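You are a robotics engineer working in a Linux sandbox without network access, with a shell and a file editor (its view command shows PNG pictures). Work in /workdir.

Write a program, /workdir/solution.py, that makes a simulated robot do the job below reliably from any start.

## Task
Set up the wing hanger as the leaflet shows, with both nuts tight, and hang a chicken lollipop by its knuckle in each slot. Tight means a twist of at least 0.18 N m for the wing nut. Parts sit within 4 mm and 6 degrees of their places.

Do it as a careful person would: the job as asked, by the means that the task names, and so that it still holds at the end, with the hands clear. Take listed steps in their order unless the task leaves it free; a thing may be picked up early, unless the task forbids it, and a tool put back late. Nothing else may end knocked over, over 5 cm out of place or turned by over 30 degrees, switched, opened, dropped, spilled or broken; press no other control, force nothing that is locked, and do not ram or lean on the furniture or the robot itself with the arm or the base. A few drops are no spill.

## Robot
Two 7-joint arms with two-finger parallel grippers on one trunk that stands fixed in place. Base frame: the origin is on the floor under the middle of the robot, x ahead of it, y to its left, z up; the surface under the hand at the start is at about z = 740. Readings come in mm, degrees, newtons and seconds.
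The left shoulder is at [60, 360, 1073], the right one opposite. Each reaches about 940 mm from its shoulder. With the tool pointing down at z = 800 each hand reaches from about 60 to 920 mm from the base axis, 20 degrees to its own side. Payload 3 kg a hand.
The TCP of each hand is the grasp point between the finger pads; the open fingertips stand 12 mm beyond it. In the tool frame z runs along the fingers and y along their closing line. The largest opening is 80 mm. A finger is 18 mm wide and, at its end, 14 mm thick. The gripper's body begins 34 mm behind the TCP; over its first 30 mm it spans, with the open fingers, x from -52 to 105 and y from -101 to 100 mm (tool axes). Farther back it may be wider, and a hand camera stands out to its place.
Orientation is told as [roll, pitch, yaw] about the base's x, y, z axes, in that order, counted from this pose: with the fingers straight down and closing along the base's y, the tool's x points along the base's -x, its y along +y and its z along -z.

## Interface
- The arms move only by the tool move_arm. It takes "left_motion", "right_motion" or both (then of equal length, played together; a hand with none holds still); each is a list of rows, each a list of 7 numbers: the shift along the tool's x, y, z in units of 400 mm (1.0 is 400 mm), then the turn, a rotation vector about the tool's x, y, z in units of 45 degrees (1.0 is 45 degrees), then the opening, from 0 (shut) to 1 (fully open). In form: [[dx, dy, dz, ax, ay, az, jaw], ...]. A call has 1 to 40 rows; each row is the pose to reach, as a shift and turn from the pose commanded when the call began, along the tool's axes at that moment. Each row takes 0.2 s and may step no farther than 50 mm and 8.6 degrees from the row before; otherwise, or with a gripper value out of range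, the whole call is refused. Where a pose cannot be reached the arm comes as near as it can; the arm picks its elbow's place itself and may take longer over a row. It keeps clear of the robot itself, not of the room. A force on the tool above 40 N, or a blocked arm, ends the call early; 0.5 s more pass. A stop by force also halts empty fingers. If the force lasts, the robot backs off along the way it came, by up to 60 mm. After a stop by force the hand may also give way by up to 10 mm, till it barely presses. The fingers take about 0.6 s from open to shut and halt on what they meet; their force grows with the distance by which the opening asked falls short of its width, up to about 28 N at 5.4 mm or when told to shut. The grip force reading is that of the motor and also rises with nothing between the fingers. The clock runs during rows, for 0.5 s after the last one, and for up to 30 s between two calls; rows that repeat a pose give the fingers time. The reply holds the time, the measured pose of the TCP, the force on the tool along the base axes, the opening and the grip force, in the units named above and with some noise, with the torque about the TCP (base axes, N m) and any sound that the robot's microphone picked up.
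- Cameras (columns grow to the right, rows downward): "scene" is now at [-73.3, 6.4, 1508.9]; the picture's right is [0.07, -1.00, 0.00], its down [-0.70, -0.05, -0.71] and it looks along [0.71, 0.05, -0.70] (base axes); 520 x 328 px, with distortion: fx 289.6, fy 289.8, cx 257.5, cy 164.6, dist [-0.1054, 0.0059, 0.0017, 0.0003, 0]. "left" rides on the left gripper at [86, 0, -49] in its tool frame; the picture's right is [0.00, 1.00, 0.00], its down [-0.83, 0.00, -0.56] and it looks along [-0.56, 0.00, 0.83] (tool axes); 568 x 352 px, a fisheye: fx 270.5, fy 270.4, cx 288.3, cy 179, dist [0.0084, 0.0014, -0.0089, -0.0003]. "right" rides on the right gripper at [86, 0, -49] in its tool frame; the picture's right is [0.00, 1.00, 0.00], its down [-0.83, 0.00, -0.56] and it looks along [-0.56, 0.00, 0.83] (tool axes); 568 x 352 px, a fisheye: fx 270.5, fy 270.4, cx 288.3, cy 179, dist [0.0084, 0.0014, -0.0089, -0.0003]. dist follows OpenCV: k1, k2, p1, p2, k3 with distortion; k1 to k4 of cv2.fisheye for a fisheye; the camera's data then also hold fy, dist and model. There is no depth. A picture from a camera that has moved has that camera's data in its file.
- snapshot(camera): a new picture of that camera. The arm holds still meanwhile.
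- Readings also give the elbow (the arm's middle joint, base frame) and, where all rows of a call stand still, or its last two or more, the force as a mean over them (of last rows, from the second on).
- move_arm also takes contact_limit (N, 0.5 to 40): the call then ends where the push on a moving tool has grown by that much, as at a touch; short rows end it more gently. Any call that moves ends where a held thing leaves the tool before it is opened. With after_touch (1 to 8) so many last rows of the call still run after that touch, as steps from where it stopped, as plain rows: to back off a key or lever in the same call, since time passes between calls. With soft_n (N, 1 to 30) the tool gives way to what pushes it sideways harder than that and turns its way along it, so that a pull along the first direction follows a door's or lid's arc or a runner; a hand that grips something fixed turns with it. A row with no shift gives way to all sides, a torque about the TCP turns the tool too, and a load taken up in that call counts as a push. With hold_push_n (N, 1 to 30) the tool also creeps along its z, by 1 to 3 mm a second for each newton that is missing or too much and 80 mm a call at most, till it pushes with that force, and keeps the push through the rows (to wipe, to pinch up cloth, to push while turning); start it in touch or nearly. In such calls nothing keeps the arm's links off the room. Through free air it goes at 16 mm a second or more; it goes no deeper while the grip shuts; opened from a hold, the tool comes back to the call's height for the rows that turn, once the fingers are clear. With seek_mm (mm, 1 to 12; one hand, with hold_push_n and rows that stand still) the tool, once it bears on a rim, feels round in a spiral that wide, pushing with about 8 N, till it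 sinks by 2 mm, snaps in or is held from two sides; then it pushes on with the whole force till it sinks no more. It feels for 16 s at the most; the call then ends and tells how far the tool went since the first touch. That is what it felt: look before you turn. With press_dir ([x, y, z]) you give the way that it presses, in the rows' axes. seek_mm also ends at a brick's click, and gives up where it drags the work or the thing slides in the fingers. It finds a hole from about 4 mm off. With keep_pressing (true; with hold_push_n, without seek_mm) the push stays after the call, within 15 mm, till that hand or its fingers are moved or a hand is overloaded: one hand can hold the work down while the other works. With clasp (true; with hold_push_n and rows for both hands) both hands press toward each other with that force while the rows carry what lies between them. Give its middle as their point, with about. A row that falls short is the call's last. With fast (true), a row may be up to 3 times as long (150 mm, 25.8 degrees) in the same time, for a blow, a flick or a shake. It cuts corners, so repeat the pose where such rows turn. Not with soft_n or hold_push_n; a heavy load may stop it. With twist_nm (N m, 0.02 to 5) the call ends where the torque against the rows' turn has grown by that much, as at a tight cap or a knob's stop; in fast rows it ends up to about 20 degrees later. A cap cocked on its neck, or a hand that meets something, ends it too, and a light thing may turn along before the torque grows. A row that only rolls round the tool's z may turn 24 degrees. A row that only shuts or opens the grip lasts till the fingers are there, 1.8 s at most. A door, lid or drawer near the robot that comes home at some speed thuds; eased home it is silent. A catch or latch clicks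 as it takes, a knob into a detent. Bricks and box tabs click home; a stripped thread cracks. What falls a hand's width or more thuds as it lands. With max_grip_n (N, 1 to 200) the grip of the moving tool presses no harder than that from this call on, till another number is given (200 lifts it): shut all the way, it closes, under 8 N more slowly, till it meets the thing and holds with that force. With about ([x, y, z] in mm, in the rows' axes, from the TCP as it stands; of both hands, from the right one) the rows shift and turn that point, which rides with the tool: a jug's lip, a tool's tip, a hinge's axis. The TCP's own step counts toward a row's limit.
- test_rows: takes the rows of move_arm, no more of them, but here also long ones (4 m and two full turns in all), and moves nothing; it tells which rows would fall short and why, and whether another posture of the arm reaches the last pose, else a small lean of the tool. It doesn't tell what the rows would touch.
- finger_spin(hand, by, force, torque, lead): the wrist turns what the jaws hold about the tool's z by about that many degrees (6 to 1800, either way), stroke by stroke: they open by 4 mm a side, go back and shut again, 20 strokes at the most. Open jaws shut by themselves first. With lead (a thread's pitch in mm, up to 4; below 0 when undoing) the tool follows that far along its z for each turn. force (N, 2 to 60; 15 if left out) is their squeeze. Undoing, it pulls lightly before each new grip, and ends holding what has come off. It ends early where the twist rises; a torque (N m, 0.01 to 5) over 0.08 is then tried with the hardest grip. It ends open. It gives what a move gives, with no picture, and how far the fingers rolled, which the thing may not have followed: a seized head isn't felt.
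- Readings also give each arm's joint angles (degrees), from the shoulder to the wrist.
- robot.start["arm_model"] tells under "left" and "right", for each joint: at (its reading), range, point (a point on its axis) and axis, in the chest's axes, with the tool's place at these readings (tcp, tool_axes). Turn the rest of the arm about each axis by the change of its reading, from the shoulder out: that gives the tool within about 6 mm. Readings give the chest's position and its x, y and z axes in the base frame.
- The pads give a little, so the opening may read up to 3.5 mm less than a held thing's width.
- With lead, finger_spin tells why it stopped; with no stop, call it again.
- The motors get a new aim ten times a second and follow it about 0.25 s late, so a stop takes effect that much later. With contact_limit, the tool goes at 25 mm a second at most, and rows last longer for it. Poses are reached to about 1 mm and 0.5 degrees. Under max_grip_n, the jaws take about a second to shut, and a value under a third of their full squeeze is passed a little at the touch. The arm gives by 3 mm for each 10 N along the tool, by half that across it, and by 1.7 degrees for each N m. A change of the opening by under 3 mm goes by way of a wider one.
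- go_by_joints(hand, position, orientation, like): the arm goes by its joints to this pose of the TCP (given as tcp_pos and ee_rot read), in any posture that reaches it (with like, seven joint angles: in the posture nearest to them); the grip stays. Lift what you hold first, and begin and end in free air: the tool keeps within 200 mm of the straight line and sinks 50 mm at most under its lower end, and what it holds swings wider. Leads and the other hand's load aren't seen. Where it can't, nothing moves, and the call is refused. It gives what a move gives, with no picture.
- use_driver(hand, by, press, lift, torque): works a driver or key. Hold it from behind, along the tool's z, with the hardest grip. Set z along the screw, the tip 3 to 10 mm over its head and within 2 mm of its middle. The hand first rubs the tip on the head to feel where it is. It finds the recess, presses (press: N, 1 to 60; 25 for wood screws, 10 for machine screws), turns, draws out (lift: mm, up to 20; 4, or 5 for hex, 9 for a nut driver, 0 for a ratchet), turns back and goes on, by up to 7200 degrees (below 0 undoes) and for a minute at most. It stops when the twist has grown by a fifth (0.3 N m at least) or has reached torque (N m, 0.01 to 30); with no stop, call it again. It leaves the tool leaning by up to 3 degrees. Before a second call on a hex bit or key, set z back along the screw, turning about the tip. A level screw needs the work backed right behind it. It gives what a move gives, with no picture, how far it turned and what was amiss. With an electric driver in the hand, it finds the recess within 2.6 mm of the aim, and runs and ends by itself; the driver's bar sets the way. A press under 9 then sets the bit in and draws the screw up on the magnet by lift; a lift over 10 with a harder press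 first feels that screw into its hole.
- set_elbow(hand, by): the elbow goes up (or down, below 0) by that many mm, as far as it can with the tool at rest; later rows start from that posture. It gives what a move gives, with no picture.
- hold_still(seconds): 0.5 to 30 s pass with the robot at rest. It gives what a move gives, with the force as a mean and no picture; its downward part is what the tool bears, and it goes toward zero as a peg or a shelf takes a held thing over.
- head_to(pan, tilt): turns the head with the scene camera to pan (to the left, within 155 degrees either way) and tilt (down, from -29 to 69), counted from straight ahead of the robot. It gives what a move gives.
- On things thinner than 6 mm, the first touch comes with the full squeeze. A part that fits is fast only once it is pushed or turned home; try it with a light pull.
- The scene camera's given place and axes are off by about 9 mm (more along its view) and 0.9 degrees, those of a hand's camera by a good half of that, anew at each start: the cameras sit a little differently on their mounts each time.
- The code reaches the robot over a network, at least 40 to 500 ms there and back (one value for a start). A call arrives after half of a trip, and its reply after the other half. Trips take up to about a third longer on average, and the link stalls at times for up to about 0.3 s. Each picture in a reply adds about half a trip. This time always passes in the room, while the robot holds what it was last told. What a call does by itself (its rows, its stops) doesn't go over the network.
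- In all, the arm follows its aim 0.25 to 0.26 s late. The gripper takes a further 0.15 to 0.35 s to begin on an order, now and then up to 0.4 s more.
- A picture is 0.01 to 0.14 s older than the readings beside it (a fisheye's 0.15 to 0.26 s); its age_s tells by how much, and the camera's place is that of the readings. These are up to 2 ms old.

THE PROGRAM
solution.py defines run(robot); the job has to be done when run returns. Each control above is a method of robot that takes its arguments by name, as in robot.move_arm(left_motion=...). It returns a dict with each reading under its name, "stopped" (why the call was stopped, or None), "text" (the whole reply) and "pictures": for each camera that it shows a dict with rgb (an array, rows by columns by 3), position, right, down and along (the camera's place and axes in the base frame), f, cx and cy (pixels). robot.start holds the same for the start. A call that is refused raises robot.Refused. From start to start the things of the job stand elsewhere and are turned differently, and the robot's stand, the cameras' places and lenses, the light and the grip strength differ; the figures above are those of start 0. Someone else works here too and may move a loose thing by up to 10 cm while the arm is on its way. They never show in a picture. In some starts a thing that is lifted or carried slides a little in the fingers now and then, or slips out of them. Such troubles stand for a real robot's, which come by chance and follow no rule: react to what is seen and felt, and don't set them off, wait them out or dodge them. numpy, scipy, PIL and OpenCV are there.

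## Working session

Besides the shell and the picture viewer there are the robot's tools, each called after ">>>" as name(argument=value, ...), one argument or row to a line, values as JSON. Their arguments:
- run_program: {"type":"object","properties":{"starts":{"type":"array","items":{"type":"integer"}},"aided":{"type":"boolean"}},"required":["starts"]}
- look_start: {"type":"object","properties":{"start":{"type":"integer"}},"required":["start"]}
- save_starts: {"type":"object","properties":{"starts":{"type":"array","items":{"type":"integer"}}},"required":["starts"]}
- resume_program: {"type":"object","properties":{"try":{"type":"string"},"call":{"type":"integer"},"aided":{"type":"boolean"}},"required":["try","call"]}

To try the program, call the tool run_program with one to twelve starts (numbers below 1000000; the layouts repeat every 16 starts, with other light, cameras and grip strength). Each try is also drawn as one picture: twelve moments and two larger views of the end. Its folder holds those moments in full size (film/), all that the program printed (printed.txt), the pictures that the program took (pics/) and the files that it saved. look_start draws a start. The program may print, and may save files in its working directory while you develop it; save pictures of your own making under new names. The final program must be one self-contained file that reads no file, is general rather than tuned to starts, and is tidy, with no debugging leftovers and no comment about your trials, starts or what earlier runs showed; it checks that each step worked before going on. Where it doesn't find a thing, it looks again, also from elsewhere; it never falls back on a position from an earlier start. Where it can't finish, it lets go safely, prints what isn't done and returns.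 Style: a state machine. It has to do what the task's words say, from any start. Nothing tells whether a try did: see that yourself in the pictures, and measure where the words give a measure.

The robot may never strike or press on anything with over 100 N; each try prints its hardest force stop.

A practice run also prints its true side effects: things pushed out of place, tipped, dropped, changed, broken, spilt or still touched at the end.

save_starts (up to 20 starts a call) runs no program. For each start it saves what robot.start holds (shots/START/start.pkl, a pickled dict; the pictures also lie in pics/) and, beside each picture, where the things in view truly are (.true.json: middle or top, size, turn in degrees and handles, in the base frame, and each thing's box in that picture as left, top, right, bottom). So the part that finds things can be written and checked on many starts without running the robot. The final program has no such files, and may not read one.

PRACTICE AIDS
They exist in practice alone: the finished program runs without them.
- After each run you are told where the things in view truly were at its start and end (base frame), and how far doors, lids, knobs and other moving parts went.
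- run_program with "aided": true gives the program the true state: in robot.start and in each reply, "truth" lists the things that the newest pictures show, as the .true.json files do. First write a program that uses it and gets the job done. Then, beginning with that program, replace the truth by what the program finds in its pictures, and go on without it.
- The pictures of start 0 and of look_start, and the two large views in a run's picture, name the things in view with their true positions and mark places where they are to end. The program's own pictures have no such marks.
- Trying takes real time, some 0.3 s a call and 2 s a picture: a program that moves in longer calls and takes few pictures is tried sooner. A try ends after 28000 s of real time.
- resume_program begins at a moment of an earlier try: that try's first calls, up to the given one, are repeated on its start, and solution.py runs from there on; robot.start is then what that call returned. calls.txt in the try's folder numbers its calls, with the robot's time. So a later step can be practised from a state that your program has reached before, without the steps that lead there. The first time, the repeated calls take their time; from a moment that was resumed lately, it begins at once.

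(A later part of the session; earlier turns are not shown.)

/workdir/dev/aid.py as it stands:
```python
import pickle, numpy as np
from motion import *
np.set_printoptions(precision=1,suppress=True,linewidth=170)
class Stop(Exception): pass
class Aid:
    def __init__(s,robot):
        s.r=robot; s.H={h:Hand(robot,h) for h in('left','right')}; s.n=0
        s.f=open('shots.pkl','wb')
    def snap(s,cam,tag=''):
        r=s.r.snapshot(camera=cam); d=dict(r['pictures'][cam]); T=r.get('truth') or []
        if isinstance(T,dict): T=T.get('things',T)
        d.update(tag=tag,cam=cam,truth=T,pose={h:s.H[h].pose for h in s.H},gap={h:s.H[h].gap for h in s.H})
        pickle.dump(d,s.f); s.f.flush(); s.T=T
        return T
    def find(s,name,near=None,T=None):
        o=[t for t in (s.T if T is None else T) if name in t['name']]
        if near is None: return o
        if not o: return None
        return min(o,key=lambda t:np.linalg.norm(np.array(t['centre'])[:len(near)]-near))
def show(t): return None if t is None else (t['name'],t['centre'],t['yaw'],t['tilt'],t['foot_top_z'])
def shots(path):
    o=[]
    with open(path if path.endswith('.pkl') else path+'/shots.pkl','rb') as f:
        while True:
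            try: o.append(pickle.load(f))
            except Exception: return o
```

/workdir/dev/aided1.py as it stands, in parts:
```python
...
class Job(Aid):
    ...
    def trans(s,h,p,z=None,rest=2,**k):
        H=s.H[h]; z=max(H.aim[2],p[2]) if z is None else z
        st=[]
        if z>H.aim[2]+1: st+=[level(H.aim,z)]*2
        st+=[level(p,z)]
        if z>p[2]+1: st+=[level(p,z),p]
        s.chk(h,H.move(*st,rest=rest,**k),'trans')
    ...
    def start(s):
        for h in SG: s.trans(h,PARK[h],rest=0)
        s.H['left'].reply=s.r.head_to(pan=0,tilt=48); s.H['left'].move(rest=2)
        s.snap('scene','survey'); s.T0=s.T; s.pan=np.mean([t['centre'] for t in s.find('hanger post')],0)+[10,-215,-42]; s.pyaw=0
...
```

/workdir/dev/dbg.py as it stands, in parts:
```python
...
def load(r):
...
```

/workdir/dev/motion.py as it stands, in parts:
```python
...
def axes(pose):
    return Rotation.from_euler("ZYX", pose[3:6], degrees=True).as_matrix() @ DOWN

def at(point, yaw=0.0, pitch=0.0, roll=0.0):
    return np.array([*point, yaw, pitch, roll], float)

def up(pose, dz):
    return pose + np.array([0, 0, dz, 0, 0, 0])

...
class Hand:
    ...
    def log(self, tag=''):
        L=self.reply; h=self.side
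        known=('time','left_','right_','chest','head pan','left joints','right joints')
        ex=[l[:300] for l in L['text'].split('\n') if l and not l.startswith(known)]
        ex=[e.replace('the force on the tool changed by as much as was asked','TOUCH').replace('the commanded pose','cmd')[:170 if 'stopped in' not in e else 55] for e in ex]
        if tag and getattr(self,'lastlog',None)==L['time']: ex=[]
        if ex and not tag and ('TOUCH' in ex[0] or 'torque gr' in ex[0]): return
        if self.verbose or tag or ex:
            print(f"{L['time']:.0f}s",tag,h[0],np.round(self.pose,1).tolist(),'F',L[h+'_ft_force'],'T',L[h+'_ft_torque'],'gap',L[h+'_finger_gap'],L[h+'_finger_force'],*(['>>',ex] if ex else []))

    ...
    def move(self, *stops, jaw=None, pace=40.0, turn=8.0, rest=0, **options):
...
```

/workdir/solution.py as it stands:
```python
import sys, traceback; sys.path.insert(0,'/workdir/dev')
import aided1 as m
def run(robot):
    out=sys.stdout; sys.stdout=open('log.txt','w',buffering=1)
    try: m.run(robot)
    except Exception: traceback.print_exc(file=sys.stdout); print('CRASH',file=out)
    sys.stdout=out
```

View /workdir/v/a.png

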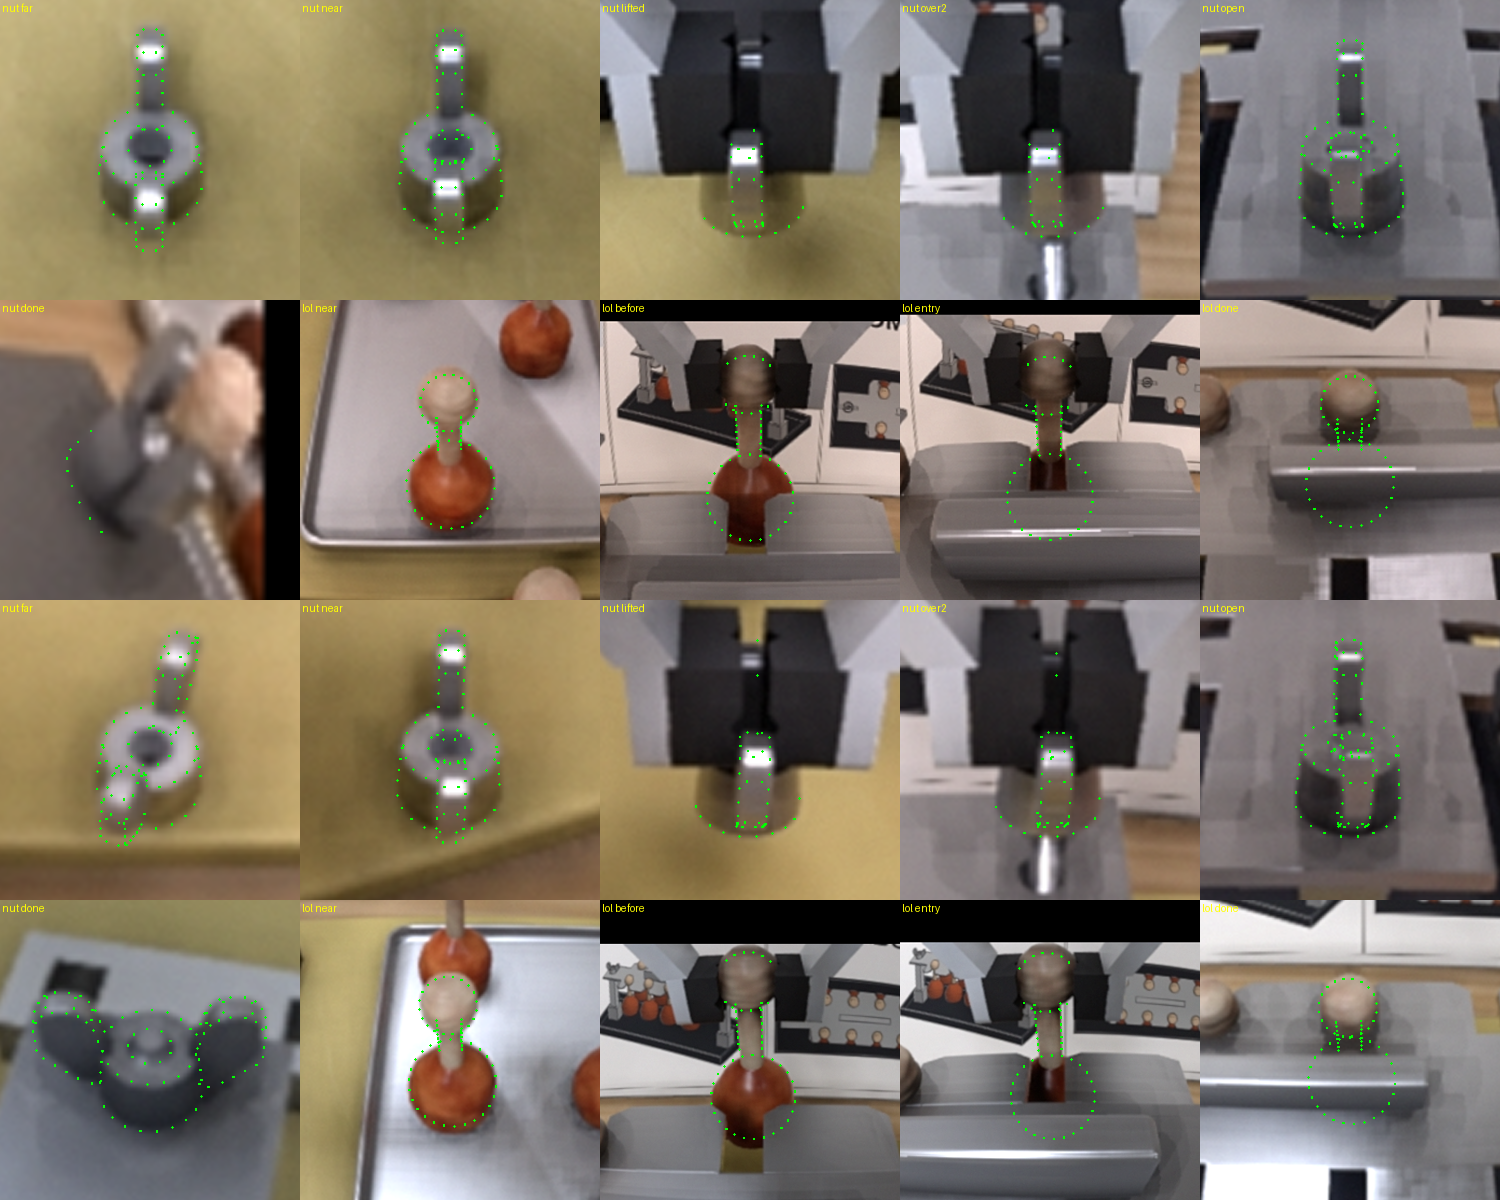

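```bash
cd /workdir; python - <<'EOF'
import pickle
S=pickle.load(open('shots/0/start.pkl','rb'))
for h in('left','right'):
    m=S['arm_model'][h]; J=m['joints'] if isinstance(m,dict) and 'joints' in m else m
    print(h,[(j['at'],j['range'],j['axis']) for j in J] if isinstance(J,list) else J)
EOF
cat > dev/probe.py <<'EOF'
from aided1 import *
def run(robot):
    j=Job(robot); j.start(); px,py=j.pan[:2]
    def J(h): r=j.H[h].reply; print('   J',r[h+'_joint angles'],'elbow',r[h+'_elbow'])
    if px==730 and py==-90:
        h='left'; H=j.H[h]; s=(px-170,py+40)
        for yaw in(-200,-170,-140,100,130,160):
            for p in((560,330,900),(700,0,900)):
                a=at(p,yaw); f=axes(H.aim); rows=[]
                for k in(.34,.67,1):
                    q=H.aim+(a-H.aim)*k; rows.append([*(f.T@(q[:3]-H.aim[:3])/400),0,0,-(q[3]-H.aim[3])/45,1])
                r=robot.test_rows(left_motion=rows); print(yaw,p,{k:(v[:260] if k=='text' else v) for k,v in r.items() if k!='pictures'} if yaw in(-200,160) else r['text'][:120])
        j.trans(h,at((*s,900),90)); J(h)
        for pi in(58,66,75,85): H.move(at((*s,860),90,pi),rest=1); H.log('tilt'); J(h)
        H.move(at((*s,900),90)); 
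        f=[[0,0,0,0,0,k*.5,1] for k in range(1,11)]
        try: H.reply=robot.move_arm(left_motion=f); H.log('225 roll'); J(h)
        except Exception as e: print(e)
    else:
        h='right'; H=j.H[h]; s=(480,-620)
        j.trans(h,at((*s,900),-90),jaw=20)
        for pi in(50,58,66,75,85):
            H.move(at((*s,850),-90,pi)); H.move(at((*s,800+(pi-50)*.6),-90,pi)); H.move(at((*s,745),-90,pi),pace=2.5,contact_limit=2.5); H.log('back'); J(h); H.move(up(H.aim,50))
        H.move(at((*s,880),-90)); s=(560,-680); H.move(at((*s,880),0))
        for pi in(-40,-50,-60):
            H.move(at((*s,850),0,pi)); H.move(at((*s,790-(pi+40)*1.5),0,pi)); H.move(at((*s,745),0,pi),pace=2.5,contact_limit=2.5); H.log('cam'); J(h); H.move(up(H.aim,50))
        for ro in(20,35,50):
            H.move(at((*s,850),0,0,ro)); H.move(at((*s,780+(ro-20)*1.3),0,0,ro)); H.move(at((*s,745),0,0,ro),pace=2.5,contact_limit=2.5); H.log('roll'); H.move(up(H.aim,50))
EOF
sed -i 's/import aided1 as m/import probe as m/' solution.py
python - <<'EOF'
s=open('/workdir/dev/motion.py').read()
s=s.replace("known=('time',","known=('stops so far','time',"); open('/workdir/dev/motion.py','w').write(s)
EOF
```

```text
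left {'at': [4.88, -12.65, 5.46, 136.34, 1.44, 56.26, 9.42], 'range': [[-164.0, 164.0], [-99.0, 99.0], [-164.0, 164.0], [6.0, 174.0], [-164.0, 164.0], [-33.0, 179.0], [-209.0, 119.0]], 'point': [[60.0, 360.0, 0.0], [60.0, 360.0, 0.0], [-8.9, 365.9, 308.3], [70.2, 351.2, 326.3], [430.1, 289.5, 181.6], [430.1, 289.5, 181.6], [516.9, 275.1, 74.6]], 'axis': [[0.0, 0.0, -1.0], [0.0851, 0.9964, 0.0], [0.2182, -0.0186, -0.9757], [0.1773, 0.9839, 0.0208], [-0.8203, 0.136, 0.5555], [0.1636, 0.9865, 0.0], [0.0001, 0.0, 1.0]], 'slides': [False, False, False, False, False, False, False], 'tcp': [516.9, 275.1, -25.4], 'tool_axes': [[-1.0, -0.0001, 0.0001], [-0.0001, 1.0, 0.0], [-0.0001, 0.0, -1.0]]}
right {'at': [7.37, -11.67, 8.06, 144.24, 2.21, 47.33, 13.75], 'range': [[-164.0, 164.0], [-99.0, 99.0], [-164.0, 164.0], [6.0, 174.0], [-164.0, 164.0], [-33.0, 179.0], [-209.0, 119.0]], 'point': [[60.0, -360.0, 0.0], [60.0, -360.0, 0.0], [-3.4, -368.2, 309.5], [74.5, -346.5, 326.0], [402.2, -262.9, 126.4], [402.2, -262.9, 126.4], [487.7, -242.0, 19.4]], 'axis': [[0.0, 0.0, 1.0], [-0.1282, 0.9917, 0.0], [-0.2006, -0.0259, 0.9793], [-0.263, 0.9644, -0.0283], [0.7142, 0.1749, -0.6777], [-0.2378, 0.9713, 0.0], [0.0, 0.0, -1.0]], 'slides': [False, False, False, False, False, False, False], 'tcp': [487.7, -242.0, -80.6], 'tool_axes': [[-1.0, -0.0001, 0.0], [-0.0001, 1.0, 0.0], [0.0, 0.0, -1.0]]}
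```

>>> run_program(
  starts=[4,11],
  aided=true,
)

```text
start 4: the program ran to its end; ended at 26 s after 24 calls; force stops 0; side effects: none; picture: runs/014_start4/film.png
truly, at the start (base frame, mm): hanger post middle [685.0, 125.0, 808.0], turned -90.0 degrees; hanger post middle [755.0, 125.0, 808.0], turned -90.0 degrees; slotted rail middle [580.0, -50.0, 761.0], turned -90.0 degrees; chicken lollipop middle [575.0, -389.0, 796.0], turned 99.0 degrees; chicken lollipop middle [599.0, -555.0, 754.0], turned -5.0 degrees; chicken lollipop middle [716.0, -401.0, 796.0], turned 0.0 degrees; chicken lollipop middle [771.0, -400.0, 796.0], turned -90.0 degrees; chicken lollipop middle [490.0, -309.0, 782.0], turned 28.0 degrees; chicken lollipop middle [637.0, -330.0, 796.0], turned -90.0 degrees; chicken lollipop middle [704.0, -330.0, 796.0], turned -90.0 degrees; chicken lollipop middle [771.0, -330.0, 796.0], turned -90.0 degrees; wing nut middle [538.0, 131.0, 760.0], turned -65.0 degrees; wing nut middle [583.0, 172.0, 760.0], turned 145.0 degrees; steel dish middle [670.0, -365.0, 756.0], turned -90.0 degrees; yellow prep board middle [670.0, -90.0, 755.0], turned -90.0 degrees; drip pan middle [730.0, -90.0, 766.0], turned -90.0 degrees
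truly, at the end (base frame, mm): hanger post middle [685.0, 125.0, 808.0], turned -90.0 degrees; hanger post middle [755.0, 125.0, 808.0], turned -90.0 degrees; slotted rail middle [580.0, -50.0, 761.0], turned -90.0 degrees; chicken lollipop middle [575.0, -389.0, 796.0], turned 99.0 degrees; chicken lollipop middle [599.0, -555.0, 754.0], turned -5.0 degrees; chicken lollipop middle [716.0, -401.0, 796.0], turned 0.0 degrees; chicken lollipop middle [771.0, -400.0, 796.0], turned -90.0 degrees; chicken lollipop middle [490.0, -309.0, 782.0], turned 28.0 degrees; chicken lollipop middle [637.0, -330.0, 796.0], turned -90.0 degrees; chicken lollipop middle [704.0, -330.0, 796.0], turned -90.0 degrees; chicken lollipop middle [771.0, -330.0, 796.0], turned -90.0 degrees; wing nut middle [538.0, 131.0, 760.0], turned -65.0 degrees; wing nut middle [583.0, 172.0, 760.0], turned 145.0 degrees; yellow prep board middle [670.0, -90.0, 755.0], turned -90.0 degrees; drip pan middle [730.0, -90.0, 766.0], turned -90.0 degrees; steel dish middle [670.0, -365.0, 756.0], turned -90.0 degrees

start 11: the program ran to its end; ended at 111 s after 52 calls; force stops 0; side effects: none; picture: runs/014_start11/film.png
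truly, at the start (base frame, mm): hanger post middle [685.0, 275.0, 808.0], turned -90.0 degrees; hanger post middle [755.0, 275.0, 808.0], turned -90.0 degrees; slotted rail middle [580.0, 100.0, 761.0], turned -90.0 degrees; chicken lollipop middle [581.0, -204.0, 796.0], turned 102.0 degrees; chicken lollipop middle [644.0, -266.0, 796.0], turned 112.0 degrees; chicken lollipop middle [704.0, -250.0, 796.0], turned -90.0 degrees; chicken lollipop middle [788.0, -267.0, 796.0], turned -37.0 degrees; chicken lollipop middle [526.0, -100.0, 792.0], turned 6.0 degrees; chicken lollipop middle [637.0, -180.0, 796.0], turned -90.0 degrees; chicken lollipop middle [687.0, -171.0, 796.0], turned 0.0 degrees; chicken lollipop middle [790.0, -169.0, 796.0], turned 144.0 degrees; wing nut middle [535.0, 275.0, 760.0], turned 136.0 degrees; wing nut middle [547.0, 380.0, 760.0], turned 85.0 degrees; steel dish middle [670.0, -215.0, 756.0], turned -90.0 degrees; yellow prep board middle [670.0, 60.0, 755.0], turned -90.0 degrees; drip pan middle [730.0, 60.0, 766.0], turned -90.0 degrees
truly, at the end (base frame, mm): hanger post middle [685.0, 275.0, 808.0], turned -90.0 degrees; hanger post middle [755.0, 275.0, 808.0], turned -90.0 degrees; slotted rail middle [580.0, 100.0, 761.0], turned -90.0 degrees; chicken lollipop middle [581.0, -204.0, 796.0], turned 102.0 degrees; chicken lollipop middle [644.0, -266.0, 796.0], turned 112.0 degrees; chicken lollipop middle [704.0, -250.0, 796.0], turned -90.0 degrees; chicken lollipop middle [788.0, -267.0, 796.0], turned -37.0 degrees; chicken lollipop middle [526.0, -100.0, 792.0], turned 6.0 degrees; chicken lollipop middle [637.0, -180.0, 796.0], turned -90.0 degrees; chicken lollipop middle [687.0, -171.0, 796.0], turned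 0.0 degrees; chicken lollipop middle [790.0, -169.0, 796.0], turned 144.0 degrees; wing nut middle [535.0, 275.0, 760.0], turned 136.0 degrees; wing nut middle [547.0, 380.0, 760.0], turned 85.0 degrees; dip tub middle [860.0, -650.0, 756.0], turned -90.0 degrees; red drumette middle [820.0, -511.0, 758.0], turned 176.0 degrees; yellow drumette middle [820.0, -449.0, 759.0], turned -2.0 degrees
```

```bash
cd /workdir; cut -c1-420 runs/014_start4/log.txt; cut -c1-140 runs/014_start11/log.txt
```

```text
-200 (560, 330, 900) {'stopped': None, 'text': 'every row is in reach', 'every row is in reach': '', 'truth': [{'name': 'hanger post', 'centre': [685.0, 125.0, 808.0], 'size': [14.0, 14.0, 117.0], 'yaw': -90.0, 'tilt': 0, 'foot_top_z': [750.0, 867.0]}, {'name': 'hanger post', 'centre': [755.0, 125.0, 808.0], 'size': [14.0, 14.0, 117.0], 'yaw': -90.0, 'tilt': 0, 'foot_top_z': [750.0, 867.0]}, {'name': 'slotted rail', 
-200 (700, 0, 900) {'stopped': None, 'text': 'every row is in reach', 'every row is in reach': '', 'truth': [{'name': 'hanger post', 'centre': [685.0, 125.0, 808.0], 'size': [14.0, 14.0, 117.0], 'yaw': -90.0, 'tilt': 0, 'foot_top_z': [750.0, 867.0]}, {'name': 'hanger post', 'centre': [755.0, 125.0, 808.0], 'size': [14.0, 14.0, 117.0], 'yaw': -90.0, 'tilt': 0, 'foot_top_z': [750.0, 867.0]}, {'name': 'slotted rail', 'c
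-170 (560, 330, 900) every row is in reach
-170 (700, 0, 900) every row is in reach
-140 (560, 330, 900) every row is in reach
-140 (700, 0, 900) every row is in reach
100 (560, 330, 900) every row is in reach
100 (700, 0, 900) every row is in reach
130 (560, 330, 900) every row is in reach
130 (700, 0, 900) left hand would fall short: row 3 (row 3: joint 7 at its end (1 is at the shoulder); short by 29.0 mm and 7.0 degrees; a
160 (560, 330, 900) {'stopped': None, 'text': 'every row is in reach', 'every row is in reach': '', 'truth': [{'name': 'hanger post', 'centre': [685.0, 125.0, 808.0], 'size': [14.0, 14.0, 117.0], 'yaw': -90.0, 'tilt': 0, 'foot_top_z': [750.0, 867.0]}, {'name': 'hanger post', 'centre': [755.0, 125.0, 808.0], 'size': [14.0, 14.0, 117.0], 'yaw': -90.0, 'tilt': 0, 'foot_top_z': [750.0, 867.0]}, {'name': 'slotted rail', '
160 (700, 0, 900) {'stopped': None, 'text': 'left hand would fall short: row 3 (row 3: joint 7 at its end (1 is at the shoulder); short by 98.0 mm and 29.0 degrees; another posture of the arm reaches the last pose)', 'left hand would fall short': 'row 3 (row 3: joint 7 at its end (1 is at the shoulder); short by 98.0 mm and 29.0 degrees; another posture of the arm reaches the last pose)', 'truth': [{'name': 'hanger p
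   J [71.5, 34.3, -36.2, 103.8, 25.9, 50.4, 113.0] elbow [180.9, 155.5, 1294.8]
16s tilt l [560.8, -50.2, 859.7, 90.1, 57.9, -0.3] F [-0.8, -0.6, -0.1] T [0.0, 0.03, -0.04] gap 80.0 0.0
   J [39.4, 31.9, -8.8, 114.7, 98.6, 50.0, 41.1] elbow [251.6, 217.2, 1299.1]
18s tilt l [560.3, -50.2, 860.4, 89.8, 65.9, -0.5] F [-0.6, -0.2, -0.3] T [0.03, -0.02, -0.01] gap 80.0 0.0
   J [35.8, 33.2, -7.3, 115.2, 103.9, 57.3, 35.1] elbow [261.8, 229.1, 1293.8]
19s tilt l [560.5, -49.5, 859.8, 90.4, 74.9, 0.1] F [-0.6, -0.7, 0.4] T [0.0, 0.03, 0.02] gap 80.0 0.1
   J [31.8, 35.7, -5.6, 115.2, 108.2, 66.3, 29.9] elbow [279.1, 233.1, 1283.7]
20s tilt l [560.5, -49.6, 860.7, 90.3, 84.8, -0.0] F [-0.2, -0.8, 0.8] T [0.0, 0.01, 0.0] gap 80.0 0.0
   J [27.7, 39.2, -3.5, 114.5, 111.5, 76.2, 25.4] elbow [295.9, 243.4, 1263.7]
26s 225 roll l [560.4, -50.3, 899.5, 225.0, 0.0, 0.3] F [0.3, -0.1, 0.7] T [0.0, 0.02, -0.02] gap 80.0 0.0
   J [34.1, 28.6, 5.7, 105.1, -3.8, 46.2, -93.3] elbow [241.6, 227.8, 1311.7]
22s back r [479.9, -620.3, 754.7, -90.1, 50.1, -0.1] F [-1.5, 0.5, 0.9] T [0.0, 0.01, 0.01] gap 20.7 0.1 >> ['stopped in row 20 (right hand)
   J [-39.9, 43.3, -3.8, 107.8, 38.3, 73.4, 20.2] elbow [270.2, -543.7, 1245.7]
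31s back r [480.5, -618.8, 760.0, -90.2, 57.6, -0.1] F [-0.1, 0.7, 1.9] T [-0.05, -0.04, 0.02] gap 20.7 0.0 >> ['stopped in row 20 (right ha
   J [-42.1, 46.6, -3.2, 103.1, 39.2, 81.8, 20.0] elbow [269.3, -555.4, 1232.1]
39s back r [479.0, -621.6, 769.5, -89.4, 66.1, 0.6] F [-0.9, -0.3, -0.1] T [-0.02, 0.08, 0.0] gap 20.7 0.2 >> ['stopped in row 18 (right han
   J [-45.1, 50.5, -2.4, 97.4, 40.0, 91.5, 20.0] elbow [269.8, -571.3, 1211.7]
47s back r [480.8, -619.9, 778.7, -90.3, 75.0, -0.3] F [-0.5, -0.5, -0.6] T [0.01, 0.0, -0.05] gap 20.7 0.1 >> ['stopped in row 17 (right ha
   J [-47.6, 55.0, -1.0, 91.6, 41.2, 100.9, 21.4] elbow [266.9, -589.1, 1188.7]
54s back r [479.6, -619.6, 787.8, -90.5, 84.9, -0.6] F [0.2, 0.4, 0.3] T [0.0, 0.01, 0.0] gap 20.7 0.1 >> ['stopped in row 15 (right hand): 
   J [-50.5, 60.2, 0.7, 85.7, 42.8, 110.5, 23.0] elbow [259.8, -601.9, 1158.9]
69s cam r [560.9, -679.6, 758.4, -0.4, -40.0, 0.6] F [0.5, 0.2, 0.5] T [-0.01, 0.01, 0.0] gap 20.7 0.1 >> ['stopped in row 14 (right hand): 
   J [-86.2, 61.2, 54.6, 126.5, 34.2, -19.6, -96.3] elbow [145.2, -655.3, 1182.3]
79s cam r [558.9, -679.5, 757.6, -0.1, -49.9, 0.0] F [-0.3, 0.8, 0.2] T [-0.02, -0.03, -0.03] gap 20.7 0.1 >> ['stopped in row 21 (right han
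   J [-97.3, 75.6, 60.8, 129.1, 20.7, -25.7, -99.9] elbow [91.9, -681.5, 1111.5]
87s cam r [561.0, -679.9, 798.4, 0.3, -59.8, -0.1] F [-0.1, -0.6, 0.0] T [-0.01, -0.01, 0.0] gap 20.7 0.0 >> ['stopped in row 10 (right hand
   J [-106.3, 83.5, 66.4, 133.1, 13.1, -26.1, -102.6] elbow [42.0, -684.7, 1076.9]
94s roll r [559.4, -681.1, 762.8, -0.2, -0.2, 19.7] F [-0.2, 0.1, 0.4] T [-0.01, 0.01, 0.05] gap 20.7 0.1 >> ['stopped in row 9 (right hand)
102s roll r [560.0, -679.5, 767.8, 0.1, -0.2, 34.8] F [-1.4, 0.2, 1.1] T [-0.12, 0.03, -0.06] gap 20.7 0.1 >> ['stopped in row 15 (right han
109s roll r [560.8, -680.2, 792.8, 0.1, 0.2, 50.0] F [0.1, -0.9, 1.1] T [-0.07, -0.05, 0.01] gap 20.7 0.1 >> ['stopped in row 13 (right hand
```

```bash
cd /workdir; ls; ls dev; wc -l dev/*.py; cat solution.py; cat dev/motion.py
```

```text
__pycache__
ba0.py
base.py
cam.py
dev
mont.py
pics
runs
shots
solution.py
start0
tab.py
v
__pycache__
aid.py
aided1.py
crop.py
dbg.py
motion.py
probe.py
shapes.py
simcal.py
t1.py
t2.py
t3.py
t4.py
t5.py
t6.py
t7.py
vision.py
   26 dev/aid.py
  195 dev/aided1.py
   14 dev/crop.py
   58 dev/dbg.py
  105 dev/motion.py
   28 dev/probe.py
   25 dev/shapes.py
   25 dev/simcal.py
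   11 dev/t1.py
   28 dev/t2.py
    7 dev/t3.py
   15 dev/t4.py
   22 dev/t5.py
   14 dev/t6.py
   34 dev/t7.py
  247 dev/vision.py
  854 total
import sys, traceback; sys.path.insert(0,'/workdir/dev')
import probe as m
def run(robot):
    out=sys.stdout; sys.stdout=open('log.txt','w',buffering=1)
    try: m.run(robot)
    except Exception: traceback.print_exc(file=sys.stdout); print('CRASH',file=out)
    sys.stdout=out
import numpy as np
from scipy.spatial.transform import Rotation

DOWN = np.diag([-1.0, 1.0, -1.0])
SHOULDER = {"left": np.array([60.0, 360.0, 1073.0]), "right": np.array([60.0, -360.0, 1073.0])}

def axes(pose):
    return Rotation.from_euler("ZYX", pose[3:6], degrees=True).as_matrix() @ DOWN

def at(point, yaw=0.0, pitch=0.0, roll=0.0):
    return np.array([*point, yaw, pitch, roll], float)

def up(pose, dz):
    return pose + np.array([0, 0, dz, 0, 0, 0])

def level(pose, z):
    return up(pose, z - pose[2])

def wrap(angle, period=360.0):
    return (angle + period / 2) % period - period / 2

def heading(yaw):
    return np.array([np.cos(np.radians(yaw)), np.sin(np.radians(yaw)), 0.0])

def slack(side, pose):
    z = axes(pose)[:, 2]
    v = pose[:3] - 207 * z - SHOULDER[side]
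    along = v @ z
    return 715 - np.hypot(along, np.linalg.norm(v - along * z) - 88)

class Hand:
    def __init__(self, robot, side):
        self.robot, self.side, self.reply = robot, side, robot.start
        self.aim = np.zeros(6)
        self.aim = self.pose
        self.jaw = 80.0 if self.reply[side+'_finger_force']<2 and self.gap>78 else (self.gap if self.reply[side+'_finger_force']<2 else 0.)
        self.verbose = False

    @property
    def pose(self):
        turn = Rotation.from_euler("xyz", self.reply[self.side + "_ee_rot"], degrees=True).as_euler("ZYX", degrees=True)
        turn[0] = self.aim[3] + wrap(turn[0] - self.aim[3])
        return np.r_[self.reply[self.side + "_tcp_pos"], turn]
    @property
    def gap(self): return self.reply[self.side + "_finger_gap"]
    @property
    def force(self): return np.array(self.reply[self.side + "_ft_force"])
    @property
    def torque(self): return np.array(self.reply[self.side + "_ft_torque"])

    def log(self, tag=''):
        L=self.reply; h=self.side
        known=('stops so far','time','left_','right_','chest','head pan','left joints','right joints')
        ex=[l[:300] for l in L['text'].split('\n') if l and not l.startswith(known)]
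        ex=[e.replace('the force on the tool changed by as much as was asked','TOUCH').replace('the commanded pose','cmd')[:170 if 'stopped in' not in e else 55] for e in ex]
        if tag and getattr(self,'lastlog',None)==L['time']: ex=[]
        if ex and not tag and ('TOUCH' in ex[0] or 'torque gr' in ex[0]): return
        if self.verbose or tag or ex:
            print(f"{L['time']:.0f}s",tag,h[0],np.round(self.pose,1).tolist(),'F',L[h+'_ft_force'],'T',L[h+'_ft_torque'],'gap',L[h+'_finger_gap'],L[h+'_finger_force'],*(['>>',ex] if ex else []))

    def send(self, poses, jaws, **options):
        while len(poses):
            n = min(40, len(poses))
            turned = np.abs(np.array(poses[:n])[:, 3:] - self.aim[3:]).sum(1) > 179.9
            if turned.any(): n = max(1,int(turned.argmax()))
            frame = axes(self.aim)
            rows = [[*(frame.T @ (p[:3] - self.aim[:3]) / 400),
                     *(Rotation.from_matrix(frame.T @ axes(p)).as_rotvec(degrees=True) / 45), j / 80]
                    for p, j in zip(poses[:n], jaws[:n])]
            self.reply = self.robot.move_arm(**{self.side + "_motion": rows}, **options)
            self.aim, self.jaw = np.array(poses[n - 1]), jaws[n - 1]
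            self.log()
            if self.reply["stopped"] or "out of reach" in self.reply["text"]:
                self.aim = self.pose
                return False
            if "hold_push_n" in options or "soft_n" in options:
                self.aim = self.pose
            poses, jaws = poses[n:], jaws[n:]
        return True

    def move(self, *stops, jaw=None, pace=40.0, turn=8.0, rest=0, **options):
        poses, last = [], self.aim
        for stop in stops:
            d = stop - last
            n = max(1, int(np.ceil(np.linalg.norm(d[:3]) / pace)), int(np.ceil(np.linalg.norm(d[3:]) / turn)))
            poses += [last + d * (i + 1) / n for i in range(n)]
            last = stop
        poses += [last] * rest
        return self.send(poses, [self.jaw if jaw is None else jaw] * len(poses), **options)

    def grip(self, jaw, **options):
        return self.send([self.aim], [jaw], **options)

    def settle(self, pose, tol=0.35, **kw):
        ok=self.move(pose, rest=1, **kw)
        for _ in range(3):
            e = pose - self.pose
            if np.linalg.norm(e[:2]) < tol: break
            ok=self.move(self.aim + 0.8 * e, rest=1)
        return ok

    def call(self, name, **k):
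        self.reply=getattr(self.robot,name)(hand=self.side,**k) if name!='hold_still' else self.robot.hold_still(**k)
        self.log(name)
        if name!='hold_still': self.aim=self.pose; self.jaw=self.gap
```

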